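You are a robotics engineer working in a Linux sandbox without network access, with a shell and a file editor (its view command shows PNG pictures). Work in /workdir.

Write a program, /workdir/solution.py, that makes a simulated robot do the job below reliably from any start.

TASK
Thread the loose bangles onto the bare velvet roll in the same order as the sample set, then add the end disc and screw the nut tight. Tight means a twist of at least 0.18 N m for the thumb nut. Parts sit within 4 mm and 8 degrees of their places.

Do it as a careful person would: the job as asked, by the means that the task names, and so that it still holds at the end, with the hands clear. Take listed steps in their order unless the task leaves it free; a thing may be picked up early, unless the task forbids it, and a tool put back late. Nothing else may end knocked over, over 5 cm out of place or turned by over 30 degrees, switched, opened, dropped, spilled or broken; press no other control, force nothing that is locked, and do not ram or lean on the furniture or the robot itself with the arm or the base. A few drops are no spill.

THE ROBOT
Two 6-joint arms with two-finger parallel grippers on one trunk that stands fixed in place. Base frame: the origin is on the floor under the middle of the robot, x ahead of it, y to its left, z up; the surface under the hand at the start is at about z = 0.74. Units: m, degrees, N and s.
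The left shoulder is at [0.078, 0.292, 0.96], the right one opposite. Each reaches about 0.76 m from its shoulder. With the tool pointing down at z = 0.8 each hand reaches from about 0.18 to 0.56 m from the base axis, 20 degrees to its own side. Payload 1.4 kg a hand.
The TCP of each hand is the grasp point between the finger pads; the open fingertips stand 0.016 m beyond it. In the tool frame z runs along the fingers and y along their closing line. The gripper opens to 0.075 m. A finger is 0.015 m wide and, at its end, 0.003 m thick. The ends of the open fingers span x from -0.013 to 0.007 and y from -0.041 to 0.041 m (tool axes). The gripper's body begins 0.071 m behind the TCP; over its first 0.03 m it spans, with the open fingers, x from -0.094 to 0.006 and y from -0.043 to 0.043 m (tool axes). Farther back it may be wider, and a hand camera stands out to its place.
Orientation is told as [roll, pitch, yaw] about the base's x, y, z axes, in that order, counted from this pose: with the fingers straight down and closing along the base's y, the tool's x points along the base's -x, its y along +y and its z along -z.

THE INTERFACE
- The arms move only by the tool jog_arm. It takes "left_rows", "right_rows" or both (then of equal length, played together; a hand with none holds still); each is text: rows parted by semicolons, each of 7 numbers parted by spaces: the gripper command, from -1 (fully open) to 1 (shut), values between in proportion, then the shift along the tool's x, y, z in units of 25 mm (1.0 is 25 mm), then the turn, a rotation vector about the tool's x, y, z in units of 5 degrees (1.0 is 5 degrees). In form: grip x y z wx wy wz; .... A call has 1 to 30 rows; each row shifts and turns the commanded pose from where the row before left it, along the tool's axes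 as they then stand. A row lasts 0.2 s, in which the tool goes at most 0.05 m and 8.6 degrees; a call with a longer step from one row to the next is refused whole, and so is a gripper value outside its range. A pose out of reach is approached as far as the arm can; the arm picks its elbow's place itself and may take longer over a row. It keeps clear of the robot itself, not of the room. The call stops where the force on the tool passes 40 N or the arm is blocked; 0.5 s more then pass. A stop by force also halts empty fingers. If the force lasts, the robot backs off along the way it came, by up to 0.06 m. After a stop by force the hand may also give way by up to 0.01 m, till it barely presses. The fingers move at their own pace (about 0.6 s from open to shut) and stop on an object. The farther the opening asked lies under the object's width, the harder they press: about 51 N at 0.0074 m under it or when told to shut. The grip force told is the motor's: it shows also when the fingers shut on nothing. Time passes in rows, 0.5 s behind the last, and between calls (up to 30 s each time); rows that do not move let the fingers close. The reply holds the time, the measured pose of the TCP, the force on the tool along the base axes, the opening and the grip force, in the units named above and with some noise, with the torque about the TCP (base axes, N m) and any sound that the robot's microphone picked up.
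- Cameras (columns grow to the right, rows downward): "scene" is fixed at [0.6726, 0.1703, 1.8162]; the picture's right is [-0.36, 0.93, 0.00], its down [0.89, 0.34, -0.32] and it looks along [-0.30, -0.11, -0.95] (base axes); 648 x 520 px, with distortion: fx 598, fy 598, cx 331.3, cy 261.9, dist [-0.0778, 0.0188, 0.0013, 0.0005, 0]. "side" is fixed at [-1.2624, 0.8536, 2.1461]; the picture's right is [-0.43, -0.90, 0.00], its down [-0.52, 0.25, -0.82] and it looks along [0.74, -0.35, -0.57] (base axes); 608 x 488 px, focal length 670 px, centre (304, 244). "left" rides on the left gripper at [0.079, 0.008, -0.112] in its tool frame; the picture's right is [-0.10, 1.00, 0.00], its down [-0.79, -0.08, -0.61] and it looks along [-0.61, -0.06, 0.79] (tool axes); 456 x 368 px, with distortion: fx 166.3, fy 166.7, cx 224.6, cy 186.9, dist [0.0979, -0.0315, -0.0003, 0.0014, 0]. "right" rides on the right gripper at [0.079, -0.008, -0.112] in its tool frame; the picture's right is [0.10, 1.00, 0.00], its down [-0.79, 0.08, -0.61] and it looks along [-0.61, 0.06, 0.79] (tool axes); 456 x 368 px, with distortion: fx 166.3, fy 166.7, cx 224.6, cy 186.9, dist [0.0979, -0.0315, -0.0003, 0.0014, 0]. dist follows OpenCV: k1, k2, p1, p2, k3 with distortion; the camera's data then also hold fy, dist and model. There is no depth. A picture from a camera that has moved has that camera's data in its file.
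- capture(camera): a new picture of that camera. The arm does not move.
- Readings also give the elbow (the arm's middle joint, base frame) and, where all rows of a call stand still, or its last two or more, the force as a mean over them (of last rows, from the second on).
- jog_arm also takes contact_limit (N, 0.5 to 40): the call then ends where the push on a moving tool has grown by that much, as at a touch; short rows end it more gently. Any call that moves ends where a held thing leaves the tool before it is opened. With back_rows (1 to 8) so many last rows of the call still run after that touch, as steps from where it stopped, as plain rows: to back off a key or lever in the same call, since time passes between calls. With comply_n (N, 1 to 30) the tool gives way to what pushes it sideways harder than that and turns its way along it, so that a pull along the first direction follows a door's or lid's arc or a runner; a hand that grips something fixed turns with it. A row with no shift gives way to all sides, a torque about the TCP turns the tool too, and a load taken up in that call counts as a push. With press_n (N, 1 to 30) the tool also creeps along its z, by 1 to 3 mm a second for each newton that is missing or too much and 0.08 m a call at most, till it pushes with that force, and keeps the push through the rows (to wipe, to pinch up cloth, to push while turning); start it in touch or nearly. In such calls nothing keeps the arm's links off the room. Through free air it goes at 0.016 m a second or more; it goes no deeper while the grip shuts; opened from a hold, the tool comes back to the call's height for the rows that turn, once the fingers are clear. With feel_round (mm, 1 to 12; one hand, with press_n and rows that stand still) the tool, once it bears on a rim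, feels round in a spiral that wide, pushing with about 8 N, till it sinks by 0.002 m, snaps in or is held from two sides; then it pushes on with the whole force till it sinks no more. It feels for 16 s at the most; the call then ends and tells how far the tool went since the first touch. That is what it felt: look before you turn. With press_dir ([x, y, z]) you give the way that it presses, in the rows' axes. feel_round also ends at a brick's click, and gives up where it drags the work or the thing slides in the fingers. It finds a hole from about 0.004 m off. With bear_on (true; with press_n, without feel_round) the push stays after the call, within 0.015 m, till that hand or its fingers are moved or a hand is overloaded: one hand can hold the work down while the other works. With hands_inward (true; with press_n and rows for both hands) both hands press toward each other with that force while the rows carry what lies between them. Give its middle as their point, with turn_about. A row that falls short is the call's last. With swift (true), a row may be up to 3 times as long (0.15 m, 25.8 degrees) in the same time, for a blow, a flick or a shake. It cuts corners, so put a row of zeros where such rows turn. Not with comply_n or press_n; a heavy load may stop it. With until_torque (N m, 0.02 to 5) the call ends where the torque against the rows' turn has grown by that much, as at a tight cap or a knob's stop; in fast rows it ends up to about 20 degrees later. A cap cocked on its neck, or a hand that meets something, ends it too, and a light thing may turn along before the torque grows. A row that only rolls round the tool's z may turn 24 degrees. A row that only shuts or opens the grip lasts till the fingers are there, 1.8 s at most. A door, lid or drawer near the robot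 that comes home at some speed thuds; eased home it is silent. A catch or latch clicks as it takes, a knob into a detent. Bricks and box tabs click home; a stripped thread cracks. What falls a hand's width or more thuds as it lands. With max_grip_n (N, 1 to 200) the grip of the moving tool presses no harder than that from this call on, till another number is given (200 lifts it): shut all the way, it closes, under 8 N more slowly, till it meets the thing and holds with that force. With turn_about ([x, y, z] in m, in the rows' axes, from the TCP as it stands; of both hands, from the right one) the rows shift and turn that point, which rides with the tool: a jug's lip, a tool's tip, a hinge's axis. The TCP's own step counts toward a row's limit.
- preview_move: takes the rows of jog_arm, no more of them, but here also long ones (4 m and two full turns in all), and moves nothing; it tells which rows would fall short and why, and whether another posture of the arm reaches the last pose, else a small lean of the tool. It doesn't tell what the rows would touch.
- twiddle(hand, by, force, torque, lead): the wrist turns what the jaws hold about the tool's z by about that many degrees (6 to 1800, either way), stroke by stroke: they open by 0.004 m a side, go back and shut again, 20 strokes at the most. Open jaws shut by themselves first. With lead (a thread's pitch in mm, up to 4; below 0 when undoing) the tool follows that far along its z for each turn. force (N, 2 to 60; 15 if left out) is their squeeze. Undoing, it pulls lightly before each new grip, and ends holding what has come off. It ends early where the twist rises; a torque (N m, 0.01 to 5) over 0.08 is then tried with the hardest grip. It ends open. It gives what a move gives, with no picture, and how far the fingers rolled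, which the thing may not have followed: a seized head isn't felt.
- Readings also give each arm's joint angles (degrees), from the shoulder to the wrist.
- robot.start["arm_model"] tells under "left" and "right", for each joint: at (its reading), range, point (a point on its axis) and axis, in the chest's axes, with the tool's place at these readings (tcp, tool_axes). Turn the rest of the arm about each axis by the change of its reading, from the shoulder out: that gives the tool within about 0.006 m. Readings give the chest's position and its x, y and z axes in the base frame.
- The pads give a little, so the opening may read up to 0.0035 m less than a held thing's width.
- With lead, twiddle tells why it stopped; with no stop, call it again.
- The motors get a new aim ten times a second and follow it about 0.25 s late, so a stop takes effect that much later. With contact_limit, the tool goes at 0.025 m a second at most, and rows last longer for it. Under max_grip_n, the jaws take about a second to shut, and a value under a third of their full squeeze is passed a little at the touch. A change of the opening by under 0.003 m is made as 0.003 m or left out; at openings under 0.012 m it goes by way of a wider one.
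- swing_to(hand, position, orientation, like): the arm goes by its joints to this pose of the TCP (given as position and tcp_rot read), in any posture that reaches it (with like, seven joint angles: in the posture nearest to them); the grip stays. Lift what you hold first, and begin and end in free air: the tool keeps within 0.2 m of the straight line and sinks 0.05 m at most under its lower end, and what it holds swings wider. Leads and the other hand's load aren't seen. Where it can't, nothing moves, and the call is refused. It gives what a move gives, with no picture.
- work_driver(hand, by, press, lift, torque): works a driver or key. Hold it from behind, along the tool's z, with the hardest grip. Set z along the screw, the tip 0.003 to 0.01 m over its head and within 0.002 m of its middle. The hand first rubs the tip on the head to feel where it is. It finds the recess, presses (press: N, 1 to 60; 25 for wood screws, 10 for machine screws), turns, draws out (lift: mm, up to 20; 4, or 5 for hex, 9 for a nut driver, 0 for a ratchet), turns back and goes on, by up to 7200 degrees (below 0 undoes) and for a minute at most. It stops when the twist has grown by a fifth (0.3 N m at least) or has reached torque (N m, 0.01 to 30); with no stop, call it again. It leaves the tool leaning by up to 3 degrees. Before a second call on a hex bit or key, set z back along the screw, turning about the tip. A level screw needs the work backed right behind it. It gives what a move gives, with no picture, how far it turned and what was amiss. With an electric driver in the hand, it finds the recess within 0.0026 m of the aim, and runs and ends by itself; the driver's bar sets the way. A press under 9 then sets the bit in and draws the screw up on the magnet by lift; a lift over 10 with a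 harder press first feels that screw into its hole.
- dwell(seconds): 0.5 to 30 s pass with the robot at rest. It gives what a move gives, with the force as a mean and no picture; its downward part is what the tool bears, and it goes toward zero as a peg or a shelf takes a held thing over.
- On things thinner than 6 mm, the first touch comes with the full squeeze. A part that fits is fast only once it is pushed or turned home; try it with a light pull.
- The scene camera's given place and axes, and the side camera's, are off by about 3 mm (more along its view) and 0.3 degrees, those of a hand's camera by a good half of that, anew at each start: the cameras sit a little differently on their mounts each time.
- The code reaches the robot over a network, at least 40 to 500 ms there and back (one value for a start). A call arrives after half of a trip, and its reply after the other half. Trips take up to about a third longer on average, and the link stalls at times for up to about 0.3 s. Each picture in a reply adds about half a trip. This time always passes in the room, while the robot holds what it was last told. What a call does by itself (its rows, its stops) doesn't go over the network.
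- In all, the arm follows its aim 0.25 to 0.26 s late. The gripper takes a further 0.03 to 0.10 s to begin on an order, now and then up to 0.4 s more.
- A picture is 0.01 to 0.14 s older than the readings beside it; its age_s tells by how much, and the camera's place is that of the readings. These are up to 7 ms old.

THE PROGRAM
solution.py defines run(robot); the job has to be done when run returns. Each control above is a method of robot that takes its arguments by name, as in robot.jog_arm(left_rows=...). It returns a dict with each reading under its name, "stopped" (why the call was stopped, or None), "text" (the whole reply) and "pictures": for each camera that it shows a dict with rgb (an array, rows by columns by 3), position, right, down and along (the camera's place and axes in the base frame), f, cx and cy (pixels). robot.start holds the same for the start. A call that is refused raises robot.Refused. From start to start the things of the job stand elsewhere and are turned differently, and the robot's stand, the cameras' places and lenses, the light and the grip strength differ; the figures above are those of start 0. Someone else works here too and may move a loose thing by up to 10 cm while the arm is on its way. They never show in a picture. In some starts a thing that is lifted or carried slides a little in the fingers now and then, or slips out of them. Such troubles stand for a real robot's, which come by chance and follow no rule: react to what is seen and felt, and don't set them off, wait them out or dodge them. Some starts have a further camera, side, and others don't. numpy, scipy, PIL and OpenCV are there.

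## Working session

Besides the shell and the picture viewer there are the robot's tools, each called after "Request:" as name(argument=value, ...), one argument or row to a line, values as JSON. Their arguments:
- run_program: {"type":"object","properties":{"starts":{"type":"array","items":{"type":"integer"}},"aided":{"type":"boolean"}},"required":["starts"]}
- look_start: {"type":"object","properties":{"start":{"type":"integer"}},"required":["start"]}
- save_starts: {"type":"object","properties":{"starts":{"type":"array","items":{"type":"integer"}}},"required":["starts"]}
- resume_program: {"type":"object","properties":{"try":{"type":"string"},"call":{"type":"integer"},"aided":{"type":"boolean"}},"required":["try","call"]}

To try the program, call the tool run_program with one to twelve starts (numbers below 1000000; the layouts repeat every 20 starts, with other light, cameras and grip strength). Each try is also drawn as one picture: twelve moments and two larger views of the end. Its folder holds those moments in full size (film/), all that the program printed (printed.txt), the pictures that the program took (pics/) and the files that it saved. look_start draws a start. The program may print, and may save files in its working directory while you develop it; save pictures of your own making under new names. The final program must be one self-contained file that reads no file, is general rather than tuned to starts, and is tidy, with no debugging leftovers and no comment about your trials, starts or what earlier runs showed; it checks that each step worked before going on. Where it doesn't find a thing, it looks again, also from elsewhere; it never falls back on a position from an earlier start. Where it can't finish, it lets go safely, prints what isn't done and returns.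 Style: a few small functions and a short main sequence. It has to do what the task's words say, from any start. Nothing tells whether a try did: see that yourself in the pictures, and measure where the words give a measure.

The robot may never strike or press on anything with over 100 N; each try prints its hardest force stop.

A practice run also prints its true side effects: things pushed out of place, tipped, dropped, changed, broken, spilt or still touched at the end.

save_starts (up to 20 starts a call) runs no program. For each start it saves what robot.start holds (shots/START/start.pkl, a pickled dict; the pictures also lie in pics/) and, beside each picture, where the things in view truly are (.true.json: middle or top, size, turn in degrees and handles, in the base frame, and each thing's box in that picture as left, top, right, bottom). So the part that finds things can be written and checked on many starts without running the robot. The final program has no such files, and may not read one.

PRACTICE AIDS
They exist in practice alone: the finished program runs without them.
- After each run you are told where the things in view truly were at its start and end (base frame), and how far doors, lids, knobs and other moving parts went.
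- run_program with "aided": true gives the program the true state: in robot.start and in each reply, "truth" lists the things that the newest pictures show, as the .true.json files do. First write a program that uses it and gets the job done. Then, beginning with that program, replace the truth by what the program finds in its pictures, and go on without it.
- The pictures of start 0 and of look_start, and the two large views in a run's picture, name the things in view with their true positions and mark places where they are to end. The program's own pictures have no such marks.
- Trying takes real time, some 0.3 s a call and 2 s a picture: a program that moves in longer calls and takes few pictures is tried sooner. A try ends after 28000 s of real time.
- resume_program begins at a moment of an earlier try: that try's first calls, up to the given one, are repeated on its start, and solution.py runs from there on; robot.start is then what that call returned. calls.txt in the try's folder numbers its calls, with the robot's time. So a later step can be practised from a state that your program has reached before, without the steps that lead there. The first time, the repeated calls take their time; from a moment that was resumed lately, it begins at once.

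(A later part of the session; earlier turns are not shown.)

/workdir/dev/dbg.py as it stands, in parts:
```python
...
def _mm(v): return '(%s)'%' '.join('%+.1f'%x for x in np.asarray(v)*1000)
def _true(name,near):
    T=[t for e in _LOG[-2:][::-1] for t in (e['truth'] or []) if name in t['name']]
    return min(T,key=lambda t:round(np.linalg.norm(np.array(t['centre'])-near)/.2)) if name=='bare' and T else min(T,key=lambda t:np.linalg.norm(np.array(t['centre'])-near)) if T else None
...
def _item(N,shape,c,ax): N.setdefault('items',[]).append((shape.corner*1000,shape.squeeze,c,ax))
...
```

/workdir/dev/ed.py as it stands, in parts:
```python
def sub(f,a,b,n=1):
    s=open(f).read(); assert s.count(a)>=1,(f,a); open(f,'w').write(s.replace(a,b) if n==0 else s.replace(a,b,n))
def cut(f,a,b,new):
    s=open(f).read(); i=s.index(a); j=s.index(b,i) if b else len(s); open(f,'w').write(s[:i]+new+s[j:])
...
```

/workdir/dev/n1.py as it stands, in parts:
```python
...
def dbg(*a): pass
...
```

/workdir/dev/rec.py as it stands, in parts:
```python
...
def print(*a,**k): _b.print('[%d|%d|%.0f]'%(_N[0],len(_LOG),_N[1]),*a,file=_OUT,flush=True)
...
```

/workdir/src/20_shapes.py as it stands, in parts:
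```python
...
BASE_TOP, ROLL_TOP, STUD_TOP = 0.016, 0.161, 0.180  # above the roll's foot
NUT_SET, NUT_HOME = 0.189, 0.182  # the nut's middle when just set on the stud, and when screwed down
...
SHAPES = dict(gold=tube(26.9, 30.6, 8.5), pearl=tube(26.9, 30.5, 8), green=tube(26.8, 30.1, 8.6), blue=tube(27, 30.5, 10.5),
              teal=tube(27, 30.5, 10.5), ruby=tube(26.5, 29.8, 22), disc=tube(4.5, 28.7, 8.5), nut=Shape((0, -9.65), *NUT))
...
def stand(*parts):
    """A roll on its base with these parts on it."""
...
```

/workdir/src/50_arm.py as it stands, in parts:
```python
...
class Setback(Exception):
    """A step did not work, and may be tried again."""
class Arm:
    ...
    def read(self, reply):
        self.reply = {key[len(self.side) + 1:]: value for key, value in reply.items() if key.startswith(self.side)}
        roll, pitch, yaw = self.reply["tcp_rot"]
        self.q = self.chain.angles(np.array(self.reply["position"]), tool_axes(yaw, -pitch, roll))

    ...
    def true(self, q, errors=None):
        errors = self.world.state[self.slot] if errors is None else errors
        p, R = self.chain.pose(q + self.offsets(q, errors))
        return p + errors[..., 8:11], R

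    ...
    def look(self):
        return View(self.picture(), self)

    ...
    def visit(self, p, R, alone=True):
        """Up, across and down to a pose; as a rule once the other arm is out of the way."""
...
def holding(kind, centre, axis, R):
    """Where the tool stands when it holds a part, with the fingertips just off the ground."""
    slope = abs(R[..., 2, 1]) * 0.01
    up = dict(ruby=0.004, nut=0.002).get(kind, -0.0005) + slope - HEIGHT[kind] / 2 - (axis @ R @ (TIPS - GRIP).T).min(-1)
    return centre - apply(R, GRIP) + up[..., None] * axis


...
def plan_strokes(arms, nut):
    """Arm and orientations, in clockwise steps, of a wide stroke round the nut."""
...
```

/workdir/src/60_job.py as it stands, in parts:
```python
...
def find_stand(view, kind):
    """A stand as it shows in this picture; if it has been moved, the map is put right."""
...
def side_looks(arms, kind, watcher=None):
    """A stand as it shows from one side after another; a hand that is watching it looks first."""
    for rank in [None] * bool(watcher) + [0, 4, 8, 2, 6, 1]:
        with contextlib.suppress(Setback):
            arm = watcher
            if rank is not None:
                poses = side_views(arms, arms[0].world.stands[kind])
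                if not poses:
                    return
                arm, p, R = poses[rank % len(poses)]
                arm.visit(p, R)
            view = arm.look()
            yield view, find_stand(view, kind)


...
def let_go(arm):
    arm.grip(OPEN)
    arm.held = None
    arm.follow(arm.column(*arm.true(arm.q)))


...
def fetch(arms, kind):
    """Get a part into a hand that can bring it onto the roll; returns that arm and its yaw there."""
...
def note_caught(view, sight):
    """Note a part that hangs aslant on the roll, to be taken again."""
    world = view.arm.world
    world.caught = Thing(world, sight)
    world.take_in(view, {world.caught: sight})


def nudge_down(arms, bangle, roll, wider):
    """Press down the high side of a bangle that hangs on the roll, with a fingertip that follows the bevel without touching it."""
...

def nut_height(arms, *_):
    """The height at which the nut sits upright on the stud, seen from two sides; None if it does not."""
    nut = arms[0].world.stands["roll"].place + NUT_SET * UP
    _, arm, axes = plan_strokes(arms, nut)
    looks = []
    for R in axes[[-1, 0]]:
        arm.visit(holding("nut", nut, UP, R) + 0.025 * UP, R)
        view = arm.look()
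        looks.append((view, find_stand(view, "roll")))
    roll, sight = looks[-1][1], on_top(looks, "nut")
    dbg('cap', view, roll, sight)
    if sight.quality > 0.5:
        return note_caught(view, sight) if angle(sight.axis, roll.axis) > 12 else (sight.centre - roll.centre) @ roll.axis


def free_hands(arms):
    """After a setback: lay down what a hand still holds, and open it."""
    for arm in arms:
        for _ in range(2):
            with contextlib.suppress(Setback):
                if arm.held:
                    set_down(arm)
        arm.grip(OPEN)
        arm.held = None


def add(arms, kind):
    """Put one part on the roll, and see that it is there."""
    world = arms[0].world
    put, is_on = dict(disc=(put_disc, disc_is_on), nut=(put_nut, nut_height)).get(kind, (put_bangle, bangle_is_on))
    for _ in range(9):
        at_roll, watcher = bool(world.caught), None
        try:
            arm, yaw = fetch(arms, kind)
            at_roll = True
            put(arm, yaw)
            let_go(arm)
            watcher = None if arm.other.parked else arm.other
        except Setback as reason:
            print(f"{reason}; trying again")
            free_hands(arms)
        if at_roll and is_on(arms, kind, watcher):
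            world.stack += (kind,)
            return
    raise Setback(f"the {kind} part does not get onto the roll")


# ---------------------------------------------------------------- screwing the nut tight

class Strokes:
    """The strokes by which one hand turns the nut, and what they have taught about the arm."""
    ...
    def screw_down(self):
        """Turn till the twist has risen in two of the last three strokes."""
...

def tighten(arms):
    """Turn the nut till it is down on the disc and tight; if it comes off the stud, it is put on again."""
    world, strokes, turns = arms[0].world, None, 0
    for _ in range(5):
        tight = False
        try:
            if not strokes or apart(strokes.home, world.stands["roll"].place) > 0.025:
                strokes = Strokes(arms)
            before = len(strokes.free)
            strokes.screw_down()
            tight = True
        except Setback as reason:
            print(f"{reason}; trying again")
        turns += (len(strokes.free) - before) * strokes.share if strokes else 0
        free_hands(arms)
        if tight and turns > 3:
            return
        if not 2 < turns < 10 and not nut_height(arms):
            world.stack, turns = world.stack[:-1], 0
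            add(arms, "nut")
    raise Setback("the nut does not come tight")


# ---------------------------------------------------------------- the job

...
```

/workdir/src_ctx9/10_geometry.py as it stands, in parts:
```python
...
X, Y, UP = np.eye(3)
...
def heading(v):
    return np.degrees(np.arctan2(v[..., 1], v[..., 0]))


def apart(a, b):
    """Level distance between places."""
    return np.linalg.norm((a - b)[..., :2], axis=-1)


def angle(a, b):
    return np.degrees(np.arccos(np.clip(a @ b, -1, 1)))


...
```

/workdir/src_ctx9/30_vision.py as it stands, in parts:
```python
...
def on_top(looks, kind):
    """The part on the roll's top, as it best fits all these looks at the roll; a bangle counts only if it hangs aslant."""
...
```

```bash
cd /workdir && cat src/30_vision.py; cat dev/dbg.py dev/modes.py dev/build.sh
```

```text
# ---------------------------------------------------------------- seeing

def camera_pose(picture):
    axes = np.column_stack([picture["right"], picture["down"], picture["along"]])
    return np.array(picture["position"], float), Rotation.from_matrix(axes).as_matrix()


class View:
    """A hand camera's picture together with where the camera and the tool really were."""

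    def __init__(self, picture, arm):
        eye, axes = camera_pose(picture)
        R = axes @ arm.mount[1].T
        self.q = arm.chain.angles(eye - R @ arm.mount[0], R)
        (self.eye, self.axes), self.tool, self.gap = arm.camera(self.q), arm.true(self.q), picture["gap"]
        self.rgb = picture["rgb"].astype(np.float32) + 12
        self.focal = np.array([picture["f"], picture.get("fy", picture["f"])])
        self.middle, self.lens = np.array([picture["cx"], picture["cy"]]), picture.get("dist", np.zeros(5))
        self.arm, self.screens = arm, arm.world.screens()  # (shape, centre, axis) of solids that may stand in the way

    def pixel(self, points):
        local = (points - self.eye) @ self.axes
        x, y = np.moveaxis(local[..., :2] / np.maximum(local[..., 2:], 1e-3), -1, 0)
        k1, k2, p1, p2, k3 = self.lens
        r2 = np.minimum(x * x + y * y, 3.2)
        grow = 1 + r2 * (k1 + r2 * (k2 + r2 * k3))
        bent = [x * grow + 2 * p1 * x * y + p2 * (r2 + 2 * x * x), y * grow + p1 * (r2 + 2 * y * y) + 2 * p2 * x * y]
        return np.stack(bent, -1) * self.focal + self.middle

    def read(self, pixels):
        grid = pixels.reshape(-1, pixels.shape[-2], 2).astype(np.float32)
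        values = cv2.remap(self.rgb, grid, None, cv2.INTER_CUBIC, borderMode=cv2.BORDER_REPLICATE)
        return np.maximum(values, 8).reshape(*pixels.shape[:-1], 3)

    def colours(self, points):
        """Logarithms of red, green and blue at points in the room."""
        return np.log(self.read(self.pixel(points)))

    def framed(self, points):
        """Which points lie inside the picture and not behind the gripper or the platform."""
        pixels = self.pixel(points)
        inside = ((pixels > 2) & (pixels < np.array(self.rgb.shape[1::-1]) - 3)).all(-1)
        eye, ray = (self.eye - self.tool[0]) @ self.tool[1], (points - self.eye) @ self.tool[1]
        with np.errstate(all="ignore"):
            _, y, z = np.moveaxis(eye + ray * (0.007 - eye[0]) / ray[..., :1], -1, 0)
        beside = abs(y) - self.gap / 2
        finger = (z < 0.022) & (beside > -0.002 - 0.3 * (0.016 - z).clip(0)) & (beside < 0.006 + 0.5 * (0.016 - z))
        finger &= abs(eye[1] + ray[..., 1]) > self.gap / 2 + 0.003
        over = points + (self.eye - points) * ((PLATFORM[2] - points[..., 2:]) / (self.eye[2] - points[..., 2:])).clip(0, 1)
        return inside & (abs(over[..., :2]) > PLATFORM[:2] + 0.004).any(-1) & ~((ray[..., 0] < 0) & (finger | (z < -0.04)))

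    def shows(self, points):
        seen = self.framed(points)
        for shape, centre, axis in self.screens:
            seen &= ~shape.hides((points - centre) @ frame(axis), (self.eye - centre) @ frame(axis))
        return seen


def edges(view, shape, centre, axis):
    """A shape's edges that the picture can show, counted from its centre, and their share of all its edges."""
    R = shape.squeeze @ frame(axis)
    points, tangents, weights = shape.outline(np.linalg.solve(R, view.eye - centre))
    seen = view.shows(centre + points @ R.T)
    return points[seen] @ R.T, tangents[seen] @ R.T, weights[seen], weights[seen].sum() / weights.sum()


def tints(view, shape, centre, axis):
    """Colours found on a shape's faces, darkest first."""
    R = shape.squeeze @ frame(axis)
    points = centre + shape.surface(np.linalg.solve(R, view.eye - centre)) @ R.T
    seen = view.shows(points)
    colours = view.colours(points[seen] if seen.any() else centre[None])
    return colours[np.argsort(colours.sum(1))]


def edge_strength(view, points, tangents, weights, reach, own):
    """Contrast across edges, for every half pixel up to `reach` beside them.

    Given the thing's `own` colour, its contours count only where they lead from the background to that colour.
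    """
    pixels = view.pixel(points)
    along = unit(view.pixel(points + 1e-4 * tangents) - pixels)
    across, offsets = along[:, ::-1] * [1, -1], np.arange(-reach - 0.5, reach + 0.6, 0.5)
    line = pixels[:, None] + offsets[:, None] * across[:, None]
    profile = sum(view.read(line + shift * along[:, None]) for shift in (-1, 0, 1)) / 3
    level = profile.mean(1, keepdims=True) / 2 + profile.mean((1, 2), keepdims=True) / 2
    change = (profile[:, 2:] - profile[:, :-2]) / level
    strength = np.linalg.norm(change, axis=-1)
    if own is not None:
        strength *= ((change * (np.exp(own) - profile[:, :2].mean(1, keepdims=True))).sum(-1) > 0) | (weights < 1)[:, None]
    return pixels, across, offsets[1:-1], strength


def fit(view, shape, centre, axis=UP, slack=0.02, sway=10.0, rise=None, widths=(2, 1.5, 1, 0.7), plain=True):
    """Slide a shape onto its edges in the picture; returns centre, axis and how well they show (0 to 1).

    `slack` and `rise` (m) and `sway` (degrees) tell how far off the first guess may be; `plain` things have one colour.
    """
    trust = np.diag(np.array([slack, slack, rise or slack, np.radians(sway), np.radians(sway)]) ** -2.0)
    start, R0, moved = centre, frame(axis), np.zeros(5)
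    for width in widths:
        local, tangents, weights, share = edges(view, shape, centre, axis)
        if share < 0.2:
            return centre, axis, 0.0
        R, own = np.eye(3), np.median(tints(view, shape, centre, axis), axis=0) if plain else None
        for _ in range(3):
            points = centre + local @ R.T
            pixels, across, offsets, strength = edge_strength(view, points, tangents @ R.T, weights, np.ceil(3 * width), own)
            vote = (strength + 0.01) ** 3 * np.exp(-(offsets / width) ** 2 / 2)
            off = vote @ offsets / vote.sum(1)
            weight = weights * np.minimum(4 * strength[:, abs(offsets) <= width].max(1), 1) / (1 + (off / width) ** 2)
            ways = [X, Y, UP, np.cross(R0[:, 0], points - centre), np.cross(R0[:, 1], points - centre)]
            J = np.column_stack([((view.pixel(points + 1e-4 * way) - pixels) * across).sum(1) * 1e4 for way in ways])
            moved += np.linalg.solve(J.T * weight @ J + trust, J.T * weight @ off - trust @ moved)
            centre, tip = start + moved[:3], turn(R0[:, :2] @ np.degrees(moved[3:]))
            R, axis = turn(np.cross(axis, tip @ R0[:, 2]), 180 / np.pi) @ R, tip @ R0[:, 2]
    _, _, offsets, strength = edge_strength(view, centre + local @ R.T, tangents @ R.T, weights, 2.5, own)
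    sharp = (strength[:, abs(offsets) < 0.6].max(1) - 0.02).clip(0) / (strength.max(1) + 0.02)
    return centre, axis, (sharp ** 2) @ weights / weights.sum() * min(1, 0.3 + share)


def round_things(view, height, on, off, cell=0.003):
    """Places on a level plane where a circle of radius `on` differs all round from the radii `off`."""
    grid = np.stack(np.meshgrid(np.arange(0.1, 0.78, cell), np.arange(-0.66, 0.66, cell), [height], indexing="ij"), -1)[:, :, 0]
    top = cv2.GaussianBlur(view.colours(grid), (0, 0), 0.6)
    seen = view.framed(grid) & (unit(view.eye - grid)[..., 2] > 0.5)

    def shifted(by):
        return cv2.warpAffine(top, np.array([[1, 0, -by[1] / cell], [0, 1, -by[0] / cell]]), top.shape[1::-1])

    contrast = []
    for way in circle(16):
        here = shifted(way * on)
        steps = np.array([here - shifted(way * r) for r in off])
        contrast.append(steps.min(0).clip(0) + steps.max(0).clip(None, 0))
    contrast = np.array(contrast)
    score = np.sort((contrast * unit(contrast.mean(0))).sum(-1), axis=0)[3:9].mean(0)
    score *= ndimage.uniform_filter(seen * 1.0, int(2 * on / cell) + 3) > 0.85
    peaks = (score == ndimage.maximum_filter(score, 11)) & (score > 0.04)
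    return grid[peaks][np.argsort(-score[peaks])]


Sight = namedtuple("Sight", "kind centre axis quality")
HUES = dict(blue=108, teal=173, green=228, gold=281)  # directions from grey, by (red, blue) against green
PATTERNS = dict(green=(0.028, (0.016, 0.041)), ruby=(0.028, (0.05,)), disc=(0.019, (0.041,)), nut=(0.006, (0.024,)))


def hue(colour):
    return colour[..., [0, 2]] - colour[..., 1:2] - [0.09, -0.16]


def is_velvet(colour):
    red, blue = np.moveaxis(hue(colour), -1, 0)
    return (red > 0.05) & (blue > 0.15 - 0.2 * red) & (blue < 0.5)


def named(view, kind, centre, axis):
    """What a thing with the outline of `kind` is, by its colour; None if it is none of the parts."""
    colours = tints(view, SHAPES[kind], centre, axis)
    dark, light = np.median(colours[:len(colours) // 2 + 1], axis=0), colours[len(colours) * 3 // 4]
    ground = np.median(view.colours(centre + circle(16) * (0.025 if kind == "nut" else 0.045)), axis=0)
    shade = hue(dark) - hue(ground) * min(0.7, np.exp((dark - ground).mean())) * (kind in BANGLES)  # blur mixes the ground in
    strength, nearest = max((shade @ (turn(UP, way) @ X)[:2], name) for name, way in HUES.items())
    if kind == "nut":
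        return kind if strength > 0.25 and nearest == "gold" else None
    inside = np.median(view.colours(centre + circle(12) @ frame(axis).T * 0.01), axis=0)
    solid = np.linalg.norm(inside - light) < 0.5 * np.linalg.norm(inside - ground)
    brown = min(hue(light)[0], hue(dark)[0]) > 0.04 and -0.3 < hue(light)[1] < 0.12 and (light - ground).mean() < -0.1
    if solid and brown:
        return "disc"
    faint = max(0.15, 0.055 / np.linalg.norm(view.eye - centre)) + 0.1 * (nearest == "blue")
    if strength > faint and (dark - ground).mean() < -0.2:
        return nearest
    return "ruby" if (dark - ground).mean() < -0.5 else "pearl" if (light - ground).mean() > -0.1 else None


def recognise(view, kind, centre, axis=UP):
    """Fit a part from about here; if its colour tells of another kind, fit that one."""
    for _ in range(2):
        centre, axis, quality = fit(view, SHAPES[kind], centre, axis, sway=1 if kind == "nut" else 12)
        likely = quality and abs(centre[2] - BOARD) < 0.05 and axis[2] > 0.8 and unit(view.eye - centre) @ axis > 0.35
        name = named(view, kind, centre, axis) if likely else None
        if name in (kind, None):
            break
        kind = name
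    return Sight(kind, centre, axis, quality * (name == kind))


def recognise_tilted(view, kind, centre):
    """The best fit of a part that may lie flat or aslant."""
    axes = [UP] + list(unit(UP + 0.3 * circle(5))) * (kind != "nut")
    return max((recognise(view, kind, centre, axis) for axis in axes), key=lambda sight: sight.quality)


def loose_parts(view, patterns=tuple(PATTERNS), known=()):
    """All parts that show well in a picture."""
    sights = list(known)
    for kind in patterns:
        for guess in round_things(view, BOARD + HEIGHT[kind] / 2 - 0.002, *PATTERNS[kind])[:12]:
            if view.shows(guess + circle(8) * 0.02).mean() > 0.6 and all(apart(guess, s.centre) > 0.04 or s.quality < 0.7 for s in sights):
                sights.append((recognise_tilted if kind == "ruby" else recognise)(view, kind, guess))
    found = []
    for sight in sorted(sights, key=lambda s: -s.quality):
        if sight.quality > 0.52 and all(apart(sight.centre, s.centre) > 0.035 for s in found):
            found.append(sight)
    return found


def velvet_share(view, roll, low, high):
    """How much of a stand's front shows bare velvet between two heights; what is hidden counts half."""
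    heights = np.arange(low, high, 0.001)[:, None, None]
    ways = apply(turn(UP, heading(view.eye - roll.centre) + np.linspace(-40, 40, 17)), X)
    points = (roll.centre + heights * roll.axis + np.interp(heights, [0.15, ROLL_TOP], [0.0258, 0.017]) * ways).reshape(-1, 3)
    return np.where(view.shows(points), is_velvet(view.colours(points)), 0.5).mean()


def fit_stand(view, kind, foot, parts=(), sway=4):
    """Fit the roll (carrying `parts`) or the sample set from about here."""
    shape = stand(*(parts if kind == "roll" else FULL))
    return Sight(kind, *fit(view, shape, foot, sway=sway, widths=(3, 2, 1.5, 1, 0.7), plain=False))


def recognise_stand(view, kind, foot):
    """Fit a stand that is not on the map yet; only the roll shows velvet."""
    sight = fit_stand(view, kind, foot)
    velvet = velvet_share(view, sight, 0.07, 0.15)
    return sight._replace(quality=sight.quality * (velvet > 0.6 if kind == "roll" else velvet < 0.35))


def stand_guesses(view):
    """Where a round base shows, or a nut or stud on top of a stand."""
    bases, tops = round_things(view, BOARD + 0.012, 0.046, (0.066,)), round_things(view, BOARD + 0.168, 0.02, (0.04,))
    return np.vstack([bases[:4], tops[:3]]) * [1, 1, 0] + BOARD * UP


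def rests(kind):
    """The ways in which a part may rest on the roll's top: tilt, height, and the offset toward which it leans."""
    ways = dict(disc=[(0, 0.167, 0)], nut=[(0, NUT_HOME, 0), (0, NUT_SET, 0), (26, 0.187, 0.009)]).get(kind) or [
        (tilt, height + HEIGHT[kind] * 0.4, off) for tilt, height, off in ((17, 0.142, 0.001), (32, 0.143, 0.004), (43, 0.146, 0.009))]
    return [(tilt, height, off, way) for tilt, height, off in ways for way in circle(12 if tilt else 1)]


def on_top(looks, kind):
    """The part on the roll's top, as it best fits all these looks at the roll; a bangle counts only if it hangs aslant."""
    sights = []
    for tilt, height, off, way in rests(kind):
        qualities = []
        for view, roll in looks:
            view.screens = [(stand(), roll.centre, roll.axis)] * (kind in BANGLES)
            guess = roll.centre + height * roll.axis + off * way, turn(np.cross(roll.axis, way), tilt) @ roll.axis
            centre, axis, quality = fit(view, SHAPES[kind], *guess, slack=0.002 if tilt else 0.001, sway=6 if kind in BANGLES else 2,
                                        rise=0.002 if tilt else 0.004, widths=(2, 1.2, 0.7))
            if kind in BANGLES:
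                quality *= (angle(axis, roll.axis) > 9) * (1 - is_velvet(tints(view, SHAPES[kind], centre, axis)).mean())
            qualities.append(quality)
        sights.append(Sight(kind, centre, axis, np.mean(qualities)))
    return max(sights, key=lambda sight: sight.quality)


BANDS = dict(gold=(0.17, -0.63, -0.22), teal=(-0.7, 0.07, -0.5), pearl=(-0.07, 0.02, 0.25), blue=(-0.28, 0.72, -0.5),
             green=(-0.6, -0.59, -0.48), ruby=(0.21, -0.11, -0.17), velvet=(0.31, 0.19, -0.2), base=(0.13, -0.05, -0.07))


def band_costs(view, sight):
    """For each millimetre up a stand's front, how far its hue and lightness are from each kind's; summed from the bottom."""
    foot, axis = sight.centre, sight.axis
    ways = apply(turn(UP, heading(view.eye - foot) + np.linspace(-40, 40, 31)), X)
    colours = view.colours(foot + np.arange(0.0105, 0.159, 0.001)[:, None, None] * axis + 0.03 * ways).mean(1)
    wood = view.colours(foot + BASE_TOP * axis + 0.041 * ways).mean()
    rows = np.column_stack([hue(colours), 0.6 * (colours.mean(1) - wood)])
    return {kind: np.append(0, np.linalg.norm(rows - band, axis=1).clip(0, 0.7).cumsum()) for kind, band in BANDS.items()}


def read_stack(view, sight):
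    """The bangles on a stand, bottom first: the run of known heights that best explains its bands of colour."""
    cost = band_costs(view, sight)
    best, top = {row: (cost["base"][row], ()) for row in range(14)}, len(cost["base"]) - 1
    for row in range(top):
        for kind in BANGLES if row in best else ():
            for end in round(HEIGHT[kind] * 1000) + row + np.arange(-1, 3):
                if end <= top:
                    option = best[row][0] + cost[kind][end] - cost[kind][row] + 0.5, best[row][1] + (kind,)
                    best[end] = min(best.get(end, option), option)
    return min((value + cost["velvet"][-1] - cost["velvet"][row], kinds) for row, (value, kinds) in best.items())[1]


def stack_gain(view, roll, stack, kind):
    """How much better one more bangle on the stack explains the roll's bands of colour; below zero if it is not there."""
    cost = band_costs(view, roll)

    def misfit(kinds):
        ends = np.cumsum([0] + [round(HEIGHT[name] * 1000) for name in kinds] + [200])[:, None] + np.arange(8, 19)
        ends = ends.clip(0, len(cost["base"]) - 1)
        spans = zip([*kinds, "velvet"], ends, ends[1:])
        return (cost["base"][ends[0]] + sum(cost[name][end] - cost[name][start] for name, start, end in spans)).min()

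    return (misfit(stack) - misfit(stack + (kind,))) / (HEIGHT[kind] * 1000)


# ======== DEV ONLY: debugging hook ========
_EXTRA=[]; _G={}; _AIDED=False
def _mm(v): return '(%s)'%' '.join('%+.1f'%x for x in np.asarray(v)*1000)
def _true(name,near):
    T=[t for e in _LOG[-2:][::-1] for t in (e['truth'] or []) if name in t['name']]
    return min(T,key=lambda t:round(np.linalg.norm(np.array(t['centre'])-near)/.2)) if name=='bare' and T else min(T,key=lambda t:np.linalg.norm(np.array(t['centre'])-near)) if T else None
def _tr(name,near):
    t=_true(name,near); return '' if t is None else 'T%s tilt %d'%(_mm(near-t['centre']),t['tilt'])
def _note(v):
    e=v.entry; e.setdefault('state',v.state); e['stack']=v.arm.world.stack; e['stands']={k:t.place for k,t in v.arm.world.stands.items()}; return e['note']
_look=Arm.look
def _look2(self):
    v=_look(self); v.entry=_LOG[-1]; v.state=self.world.state[:34].copy(); _note(v); return v
Arm.look=_look2
def _item(N,shape,c,ax): N.setdefault('items',[]).append((shape.corner*1000,shape.squeeze,c,ax))
def dbg(what,*a):
    if a and isinstance(a[0],View): v=a[0]; N=_note(v)
    if what=='read': N['read']=tuple(a[1]); _item(N,stand(*(v.arm.world.stack if a[1].kind=='roll' else FULL)),*a[1][1:3]); print('read',a[1].kind,'q%.2f'%a[1].quality,' '.join(a[2]))
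    elif what in('inspect','track'):
        s,t=a[1:]; N[what]=s and tuple(s)
        if s: _item(N,SHAPES[s.kind],s.centre,s.axis)
        print(what,v.entry['side'],t.kind,t.place.round(3),'tilt %.0f'%angle(t.axis,UP),*(['none'] if s is None else [s.kind,'q%.2f'%s.quality,'d',_mm(s.centre-t.place),'tilt %.0f'%angle(s.axis,UP)]),_tr(t.kind,t.place),_G.pop('miss',''))
    elif what=='grip':
        arm,t=a; p,R=arm.true(arm.q); print('grip miss',_mm(p-holding(t.kind,t.place,t.axis,R)))
    elif what=='settle': arm,miss=a; _G['n']=_G.get('n',0)*('miss' in _G)+1; _G['miss']='m%d'%_G['n']+_mm(turn(UP,-arm.q[0]).dot(-miss))
    elif what=='held':
        s,arm=a[1:]; p,R=v.tool; N['held']=tuple(s); _item(N,held_part(arm)[0],s.centre,s.axis)
        N['msg']='q%.2f in%s L%.1f/%.0f g%.1f'%(s.quality,_mm(R.T@(s.centre-p)),np.degrees(np.arcsin(-R[:,0]@s.axis)),np.degrees(np.arcsin(R[:,1]@s.axis)),v.gap*1000)
        if apart(s.centre,v.arm.world.stands['roll'].place)>.03 or s.quality<.35: print('held',s.kind,N['msg'],_tr(s.kind,s.centre))
    elif what=='lower':
        own,miss,m1,v2,other,part,arm=a[1:]; _item(N,stand(),*own[1:3]); sh,beside,ax=held_part(arm); q=0
        if v2: beside,q=part.centre,part.quality; N2=_note(v2); _item(N2,stand(),*other[1:3]); _item(N2,sh,beside,ax)
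        else: other=own
        y=unit(v.tool[1][:,1]*[1,1,0]); F=np.array([np.cross(y,UP),y,UP]); k=arm.held.kind; t=_true(k,beside); r=_true('bare',own.centre); extra=''; N['miss']=miss
        if t and r: N['true']=np.array(t['centre'])-r['centre']+(.09-ROLL_TOP)*UP; extra='TRUE%s %d/%d'%(_mm(F@N['true']),t['tilt'],r['tilt'])
        print('  low',_mm(F@miss),extra,'own%+.1f'%((F@m1)[0]*1000),'q%.2f/%.2f/%.2f'%(own.quality,other.quality,q),N['msg'],_G.pop('miss',''))
    elif what=='stand':
        s,t=a[1:]; N['stand']=tuple(s); r=_true('bare' if s.kind=='roll' else 'sample',s.centre)
        if s.quality<.5 or apart(s.centre,t.place)>.008: print('stand',v.entry['side'],s.kind,'q%.2f'%s.quality,_mm(s.centre-t.place),r and r['centre'])
    elif what=='map': print('map',' '.join(sorted('%s(%.2f,%.2f)'%(t.kind,*t.place[:2]) for t in a[0].things)))
    elif what=='sunk':
        arm,d=a; k=arm.held.kind; s=''
        if _AIDED:
            v=(arm if arm.other.parked else arm.other).look(); t=_true(k,held_part(arm)[1]); r=_true('bare',UP); y=unit(arm.true(arm.q)[1][:,1]*[1,1,0]); F=np.array([np.cross(y,UP),y,UP])
            if t and r: s='TRUE%s %d/%d'%(_mm(F@(np.array(t['centre'])-r['centre']+.09*UP)),t['tilt'],r['tilt'])
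        print('sunk',k,'%.1f'%(d*1000),s,'g%.1f'%(arm.reply['finger_gap']*1000))
    elif what=='caught':
        roll,c,k,vote=a[1:]; _item(N,stand(*v.arm.world.stack),*roll[1:3]); _item(N,SHAPES[k],c.centre,c.axis); N['check']=(tuple(roll),vote,tuple(c))
        T=[t for t in v.entry['truth'] or [] if k in t['name'] and apart(np.array(t['centre']),roll.centre)<.03]
        print('check',k,'q%.2f gain %+.2f'%(roll.quality,vote),'caught z%.0f tilt %.0f q%.2f'%((c.centre-roll.centre)[2]*1000,angle(c.axis,UP),c.quality),[(round(t['centre'][2]*1000-751),t['tilt']) for t in T])
    elif what=='spread':
        arm,roll=a; p,R=arm.true(arm.q); tip=p+R@[.003,0,.016]-roll.centre-ROLL_TOP*roll.axis; y=unit(R[:,1]*[1,1,0]); s=''
        if _AIDED and arm.gap in(.014,.026,.047):
            v=arm.look(); T=[t for t in v.entry['truth'] if 'bangle' in t['name'] and 'bare' not in t['name'] and 'sample' not in t['name'] and apart(np.array(t['centre']),roll.centre)<.03 and t['centre'][2]>.885]; s=''.join('T%d/%d'%(t['centre'][2]*1000-751,t['tilt']) for t in T)
        _G.setdefault('sp',[]).append('%.0f:%+.0f,%+.0f,%.0f%s'%(arm.reply['finger_gap']*1000,tip@np.cross(y,UP)*1000,tip@y*1000,(tip[2]+ROLL_TOP)*1000,s))
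        if arm.gap==.047: r=_true('bare',roll.centre); print('spread',*_G.pop('sp'),r and (r['centre'][:2],r['tilt']))
    elif what=='cap':
        roll,s=a[1:]; _item(N,stand(*v.arm.world.stack),*roll[1:3]); _item(N,SHAPES[s.kind],s.centre,s.axis); t=_true(s.kind,s.centre); print('cap',s.kind,'q%.2f/%.2f'%(roll.quality,s.quality),_mm(s.centre-roll.centre),'tilt %.0f'%angle(s.axis,roll.axis),t and (t['centre'],t['tilt']))
    elif what=='stroke':
        roll,nut=a[1:]; _item(N,stand(*v.arm.world.stack),*roll[1:3]); t=_true('nut',nut); r=_true('bare',nut); _G['s']='stroke q%.2f'%roll.quality+(' z%.3f %4.0f roll %s %4.0f/%d'%(t['centre'][2],t['yaw'],r['centre'][:2],r['yaw'],r['tilt']) if t and r else '')
    elif what=='twist':
        arm,p,R,idle=a; here,tool=arm.true(arm.q); _G.setdefault('tw',[]).append((arm.reply['torque'][2],*((here+tool@GRIP-p-R@GRIP)*1000),*np.subtract(arm.reply['force'],idle)))
    elif what=='nut':
        W=np.array(_G.pop('tw')); _EXTRA.append(W); print(_G.pop('s','dry'),'tw',' '.join('%3.0f'%x for x in W[:,0]*100),'| off %+.1f %+.1f %+.1f max %.1f f %+.1f %+.1f %.0f max %.1f'%(*W[:,1:4].mean(0),np.hypot(*W[:,1:3].T).max(),*W[:,4:].mean(0),np.hypot(*W[:,4:6].T).max()),'rise %.2f'%a[1] if a[1:] else '')
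    elif what=='tight':
        s=a[0]; print('tight after %.1f turns'%s.turns())
        if _AIDED: s.places(); print(_G.pop('s'))
        if globals().get('SPIN'): free=s.free; s.free=[[9]*12]*5; s.turn(); s.free=free; s.places(); print(_G.pop('s'))
    elif what!='pic': print(what,*(np.round(x,3) if isinstance(x,(float,np.ndarray)) else x for x in a))

# ======== DEV ONLY: test modes by start number ========
import os as _os
_START=int(_os.getcwd().split('start')[-1]) if 'start' in _os.getcwd() else 0
SHIFT=np.zeros(3)
_LIMIT=(1500,3000) if _START//100==3 else (2600,4500); SPIN=_START//100==3 and _START%2==0
if _START//100==3: read_sample=lambda arms:()
if _START//100==6:
    _centre=centre_over; _rng=np.random.default_rng(_START); _done=set()
    def centre_over(arm,yaw,height,within):
        global SHIFT
        n=len(arm.world.stack); s=np.zeros(3)
        if arm.held.kind in BANGLES:
            if n not in _done: s=turn(UP,_rng.uniform(0,360))@X*[0,0,0,2.2,2.5,4][_rng.integers(6)]/1000
            _done.add(n); print('cond',arm.held.kind,n,_mm(s))
        SHIFT=turn(UP,yaw)@s
        return _centre(arm,yaw,height,within)
#!/bin/bash
# usage: build.sh file...   (dev build with recorder)
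cd /workdir; cat "$@" dev/rec.py > solution.py; python3 -m py_compile solution.py
```

```bash
cd /workdir && cat dev/rec.py dev/g2.py dev/ed.py dev/n1.py dev/off.py; cat dev/r.sh
```

```text
# ======== DEV ONLY: recording wrapper ========
import pickle as _pickle, builtins as _b, traceback as _tb, time as _time
np.set_printoptions(precision=4,suppress=True,linewidth=220)
_LIMIT=globals().get('_LIMIT',(3600,5400)); _W0=_time.time()
_OUT=open('out.txt','w'); _LOG=[]; _N=[0,0.]
def print(*a,**k): _b.print('[%d|%d|%.0f]'%(_N[0],len(_LOG),_N[1]),*a,file=_OUT,flush=True)
class _Rec:
    def __init__(s,robot): s._r=robot; s.start=robot.start; s.Refused=robot.Refused; s.last=dict(robot.start); s.truth=robot.start.get('truth')
    def __getattr__(s,name):
        f=getattr(s._r,name)
        def call(**k):
            try: return call2(**k)
            except s.Refused as e: print('REFUSED',name,str(e)[:200]); raise
        def call2(**k):
            r=f(**k); _N[0]+=1
            if name=='swing_to':
                h=k['hand']; d=np.subtract(r[h+'_position'],s.last[h+'_position'])*1000; w=np.subtract(r[h+'_tcp_rot'],s.last[h+'_tcp_rot'])
                if abs(d).max()>3 or abs(w).max()>2 or _N[0]<20: print('RENEW',h,d.round(0),w.round(1),'%.1f s'%(r['time_s']-_N[1]),r['stopped'])
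            if r.get('stopped') and 'left the tool' in r['stopped']: print('LEFT',list(k)[0],r['stopped'][:200])
            if r.get('truth') is not None: s.truth=r['truth']
            if name=='capture':
                _LOG.append(dict(call=_N[0],side=k['camera'],pic=r['pictures'][k['camera']],truth=r.get('truth'),read={a:b for a,b in s.last.items() if a.startswith(('left','right'))},note={}))
            else: s.last=r; _N[1]=r.get('time_s',0)
            if r.get('stopped') and 'left the tool' not in r['stopped']:
                h='left' if 'left hand' in r['stopped'] else 'right'
                print('STOPPED',r['stopped'][:100],r[h+'_position'],r[h+'_tcp_rot'],r[h+'_force'],[f.name for f in _tb.extract_stack()[-7:-1]])
            for l in r.get('text','').split('\n') if name!='capture' else []:
                if l and not l.startswith(('time_s','left_','right_','chest ','stopped','truth','left joints allow','right joints allow','stops so far','head pan')): print('TEXT',l[:250])
            if _N[1]>_LIMIT[0] or _time.time()-_W0>_LIMIT[1]: raise RuntimeError('dev limit')
            return r
        return call
_run=run
def run(robot):
    global _AIDED; _AIDED=robot.start.get('truth') is not None
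    rec=_Rec(robot); t0=_time.process_time(); w0=_time.time()
    try: _run(rec)
    except Exception: print(_tb.format_exc())
    finally:
        print('cpu %.0f wall %.0f'%(_time.process_time()-t0,_time.time()-w0)); _pickle.dump(dict(log=_LOG,start=robot.start,extra=globals().get('_EXTRA')),open('log.pkl','wb'))
from off import *
import json
def world(n,rng):
    class R: start=pickle.load(open(f'/workdir/shots/{n}/start.pkl','rb'))
    tt={}
    for f in glob.glob(f'/workdir/shots/{n}/pics/*.true.json'):
        j=json.load(open(f)); j=j if isinstance(j,list) else j['things']
        for t in j: tt[str(t['centre'])]=t
    T=truths(tt.values()); W=World(); W.state=rng.normal(size=34)*np.tile(DOUBT,2)*np.tile([1]*8+[.3]*3+[1]*6,2); arms=[Arm(R,s,W) for s in('left','right')]; arms[0].other,arms[1].other=arms[::-1]
    for k,c,tilt in T:
        t=Thing(W,Sight(k,c,UP,1)); W.state[t.slot]=c
        if k in HEIGHT: W.things.append(t); t.tilts=turn(Y,tilt)@UP if c[0]>.49 else UP
        else: W.stands[k]=t
    return W,arms,[t for t in tt.values() if 'board' in t['name']]
if __name__=='__main__':
    rng=np.random.default_rng(0); cross=[]
    for n in range(20):
        W,arms,b=world(n,rng); s=''
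        if n==0: print(arms[1].chain.low,arms[1].chain.high)
        if len(W.stands)<2: continue
        for t in W.things:
            if abs(t.place[1])>.15 and t.place[0]<.3:
                val,arm,R=plan_pick(arms,t)
                if arm.out*t.place[1]<0:
                    v2=plan_pick([arm.other],t)[0]; s+=' %s(%.2f,%.2f) %.0f/own %.0f;'%(t.kind,*t.place[:2],val,v2)
                    cross.append(hand_balls(arm,arm.column(holding(t.kind,t.place,UP,R)+HOVER*UP,R))[0].reshape(-1,30,3)*[1,arm.out,1] if 0 else (hand_balls(arm,arm.column(holding(t.kind,t.place,UP,R)+HOVER*UP,R)),arm.out))
        ys=[t.place[1] for t in W.things]; print(n,b and b[0]['centre'][:2],'y %.2f..%.2f'%(min(ys),max(ys)),s)
    pickle.dump(cross,open('dev/cross.pkl','wb'))
def sub(f,a,b,n=1):
    s=open(f).read(); assert s.count(a)>=1,(f,a); open(f,'w').write(s.replace(a,b) if n==0 else s.replace(a,b,n))
def cut(f,a,b,new):
    s=open(f).read(); i=s.index(a); j=s.index(b,i) if b else len(s); open(f,'w').write(s[:i]+new+s[j:])
G,S,V,W,A,J=['/workdir/src/'+n+'.py' for n in('10_geometry','20_shapes','30_vision','40_world','50_arm','60_job')]
from off import *
exec(open('/workdir/src/60_job.py').read())
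def dbg(*a): pass
D,W,A=setup('030_start614'); ims=[]
def prep(i):
    e=D['log'][i]; W.stands={}; W.stack=e['stack']; W.state=W.state[:34]; W.cover=W.cover[:34,:34]
    for k,p in e['stands'].items(): W.stands[k]=Thing(W,Sight(k,p,UP,1)); W.state[W.stands[k].slot]=p
    return e,vw(D,W,A,i)
for i in (256,258,271,272,281,292):
    e,v=prep(i); s=find_stand(v,'roll'); v2=prep(i)[1]; r=roll_top(v2,None)
    print(i,e['stands']['roll'],'find',((s.centre-e['stands']['roll'])*1000).round(1),(s.axis*161).round(1),round(s.quality,2),'top',((r.centre-e['stands']['roll'])*1000).round(1),(r.axis*161).round(1),round(r.quality,2))
    ims.append(draw(v,[(stand(*W.stack),s.centre,s.axis,'')],2.2,(150,300,0,230)))
    if i>260: ims.append(draw(v2,[(stand('disc'),r.centre,r.axis,'')],2.2,(150,300,0,230)))
mont(ims,5,'view/a.png')
import pickle,sys,glob,time
for f in ('10_geometry','20_shapes','30_vision','40_world'): exec(open(f'/workdir/src/{f}.py').read())
sys.path.insert(0,'/workdir/dev')
from v1 import mont
np.set_printoptions(precision=4,suppress=True,linewidth=220)
exec(open('/workdir/src/50_arm.py').read())
class _R:
    def __init__(s,start): s.start=start
class OArm(Arm):
    def __init__(s,start,side,world): super().__init__(_R(start),side,world)
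    def view(s,pic,gap=.075):
        v=View(dict(pic,gap=gap),s); return v
def setup(run):
    D=load(run); W=World(); A={h:OArm(D['start'],h,W) for h in('left','right')}
    if isinstance(D['extra'],dict) and 'state' in D['extra']: W.state=D['extra']['state'][:34].copy()
    return D,W,A
def vw(D,W,A,i):
    e=D['log'][i]
    if 'state' in e: W.state[:34]=e['state']
    return A[e['side']].view(e['pic'],e['read'][e['side']+'_finger_gap'])
def load(run): return pickle.load(open(f'/workdir/runs/{run}/log.pkl','rb'))
def kind_of(name):
    for k in list(HEIGHT)+['sample','roll']:
        if k in name: return k
def truths(T):
    return [(kind_of(t['name']),np.array([*t['centre'][:2],np.mean(t['foot_top_z']) if kind_of(t['name']) in HEIGHT else t['foot_top_z'][0]]),t['tilt']) for t in T if kind_of(t['name'])]
def draw(v,items,k=2,box=None):
    im=cv2.resize((v.rgb-12).astype(np.uint8),None,fx=k,fy=k,interpolation=cv2.INTER_CUBIC)
    for shape,c,ax,txt in items:
        P,T,W,sh=edges(v,shape,c,ax)
        if len(P):
            for (x,y),w in zip((v.pixel(c+P)+.5)*k-.5,W): cv2.circle(im,(int(x*16),int(y*16)),10 if k<5 else 24,(255,0,0) if w>.5 else (0,255,255),-1,cv2.LINE_AA,4)
        x,y=np.int32((v.pixel(c)+.5)*k).clip(-999,9999); cv2.putText(im,txt,(int(x)+8,int(y)),0,.5,(255,255,0),1,cv2.LINE_AA)
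    return im if box is None else im[int(box[2]*k):int(box[3]*k),int(box[0]*k):int(box[1]*k)]
def hue0(c): return c[0]-c[1],c[2]-c[1]
#!/bin/bash
# r.sh RUNDIR [from] [max]: ring summary
grep -v -e ' low ' -e ' track ' -e 'grip miss' -e ' watch ' -e 'left the tool' -e ' inspect ' -e ' held ' -e '=====' -e heard -e '^  ' -e '^$' /workdir/runs/$1/out.txt | sed -e 's/^\[[0-9]*|/[/' -e 's/; trying again//' | cut -c1-${4:-130} | tail -n +${2:-1} | head -${3:-50}
```

```bash
cd /workdir && cat > dev/e10a.py <<'EOF'
exec(open('dev/ed.py').read())
cut(J,'def tighten(arms):','# ---------------------------------------------------------------- the job','''def tighten(arms):
    """Turn the nut till it is down on the disc and tight; if it comes off the stud, it is put on again."""
    world, strokes, turns = arms[0].world, None, 0
    for _ in range(5):
        if not strokes or apart(strokes.home, world.stands["roll"].place) > 0.025:
            strokes = Strokes(arms)
        before, tight = len(strokes.free), False
        with retrying(arms):
            strokes.screw_down()
            tight = True
        turns += (len(strokes.free) - before) * strokes.share
        if tight and turns > 3:
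            return
        if not 2 < turns < 10 and not nut_is_on(arms):
            world.stack, turns = world.stack[:-1], 0
            add(arms, "nut")
    raise Setback("the nut does not come tight")


''')
cut(J,'def add(arms, kind):','# ---------------------------------------------------------------- screwing','''@contextlib.contextmanager
def retrying(arms):
    """A setback ends the step, and leaves the hands ready for another try."""
    try:
        yield
    except Setback as reason:
        print(f"{reason}; trying again")
        free_hands(arms)


def add(arms, kind):
    """Put one part on the roll, and see that it is there."""
    world = arms[0].world
    put, is_on = dict(disc=(put_disc, disc_is_on), nut=(put_nut, nut_is_on)).get(kind, (put_bangle, bangle_is_on))
    for _ in range(9):
        at_roll, watcher = bool(world.caught), None
        with retrying(arms):
            arm, yaw = fetch(arms, kind)
            at_roll = True
            put(arm, yaw)
            let_go(arm)
            watcher = None if arm.other.parked else arm.other
        if at_roll and is_on(arms, kind, watcher):
            world.stack += (kind,)
            return
    raise Setback(f"the {kind} part does not get onto the roll")


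''')
cut(J,'def nut_height(arms, *_):','def free_hands','''def nut_is_on(arms, *_):
    """Does the nut sit upright on the stud, as seen from two sides?"""
    for _ in range(3):
        with retrying(arms):
            nut, looks = arms[0].world.stands["roll"].place + NUT_SET * UP, []
            _, arm, axes = plan_strokes(arms, nut)
            for R in axes[[-1, 0]]:
                arm.visit(holding("nut", nut, UP, R) + 0.025 * UP, R)
                view = arm.look()
                looks.append((view, find_stand(view, "roll")))
            roll, sight = looks[-1][1], on_top(looks, "nut")
            dbg('cap', view, roll, sight)
            return sight.quality > 0.5 and (angle(sight.axis, roll.axis) < 12 or note_caught(view, sight))


''')
sub(J,'''        with contextlib.suppress(Setback):
            nudge_down(arms, bangle, roll, wider)
        free_hands(arms)
''','''        with retrying(arms):
            nudge_down(arms, bangle, roll, wider)
''')
D='dev/dbg.py'
sub(D,"s.turns())","(len(s.free)*s.share))")
cut(D,"    elif what=='spread':","    elif what=='cap':",'''    elif what=='crest':
        roll,b,r,z,arm=a[1:]; _item(N,stand(*v.arm.world.stack),*roll[1:3]); _item(N,SHAPES[b.kind],b.centre,b.axis); t=_true(b.kind,b.centre); u=_true('bare',roll.centre)
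        print('crest r%.1f z%.1f'%(r*1000,z*1000),'q%.2f/%.2f'%(roll.quality,b.quality),_mm(b.centre-roll.centre),'tilt %.0f/%.0f'%(angle(b.axis,UP),heading(b.axis)),t and u and 'T%s %d'%(_mm(np.array(t['centre'])-u['centre']+.09*UP),t['tilt']),_G.pop('miss',''))
    elif what=='spread':
        arm,roll,high,depth=a; p,R=arm.true(arm.q); tip=p+R@[.003,0,.016]+(arm.aside*R[:,1])+high*arm.reply['finger_gap']/2-roll.centre-ROLL_TOP*roll.axis; s=''
        if _AIDED:
            v=arm.look(); T=[t for t in v.entry['truth'] if 'bangle' in t['name'] and 'bare' not in t['name'] and 'sample' not in t['name'] and apart(np.array(t['centre']),roll.centre)<.03 and t['centre'][2]>.885]; s=''.join('T%d/%d'%(t['centre'][2]*1000-751,t['tilt']) for t in T)
        _G.setdefault('sp',[]).append('%+.0f,%.1f,%.0f%s'%(tip@np.cross(high,UP)*1000,tip@high*1000,(tip[2]+ROLL_TOP)*1000,s))
        if depth==.011: r=_true('bare',roll.centre); print('spread',*_G.pop('sp'),r and (r['centre'][:2],r['tilt']))
''')
EOF
python3 dev/e10a.py && bash dev/build.sh src/*.py dev/dbg.py dev/modes.py && rm -f view/*.png && cd dev && python3 n1.py 2>&1 | tail; cd ..; ls view dev/view 2>/dev/null
```

```text
256 [ 0.4121 -0.0607  0.751 ] find [ 1.5 -0.6 -1.3] [  1.    1.9 161. ] 0.69 top [ 0.8 -0.2  2.2] [  2.5   0.1 161. ] 0.52
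258 [ 0.4121 -0.0607  0.751 ] find [ 0.9 -1.9 -2.6] [ -2.    5.7 160.9] 0.63 top [ 0.1 -1.   0.1] [ -1.3   4.8 160.9] 0.44
271 [ 0.4121 -0.0607  0.751 ] find [ 1.8  1.8 -2.7] [  0.4  -1.3 161. ] 0.72 top [ 1.3  1.3 -2.7] [  0.9  -0.9 161. ] 0.6
272 [ 0.4121 -0.0607  0.751 ] find [ 2.3 -0.1 -2.4] [  0.4  -1.3 161. ] 0.67 top [ 2.3 -0.3 -2.2] [  0.4  -1.4 161. ] 0.58
281 [ 0.4121 -0.0607  0.751 ] find [ 2.7  0.7 -2. ] [  0.2  -1.4 161. ] 0.7 top [ 2.6  0.6 -2.1] [  0.3  -1.4 161. ] 0.67
292 [ 0.4121 -0.0607  0.751 ] find [ 2.3  2.2 -2.2] [  0.1  -1.  161. ] 0.73 top [ 2.3  2.1 -2.1] [  0.1  -1.  161. ] 0.69
view:
```

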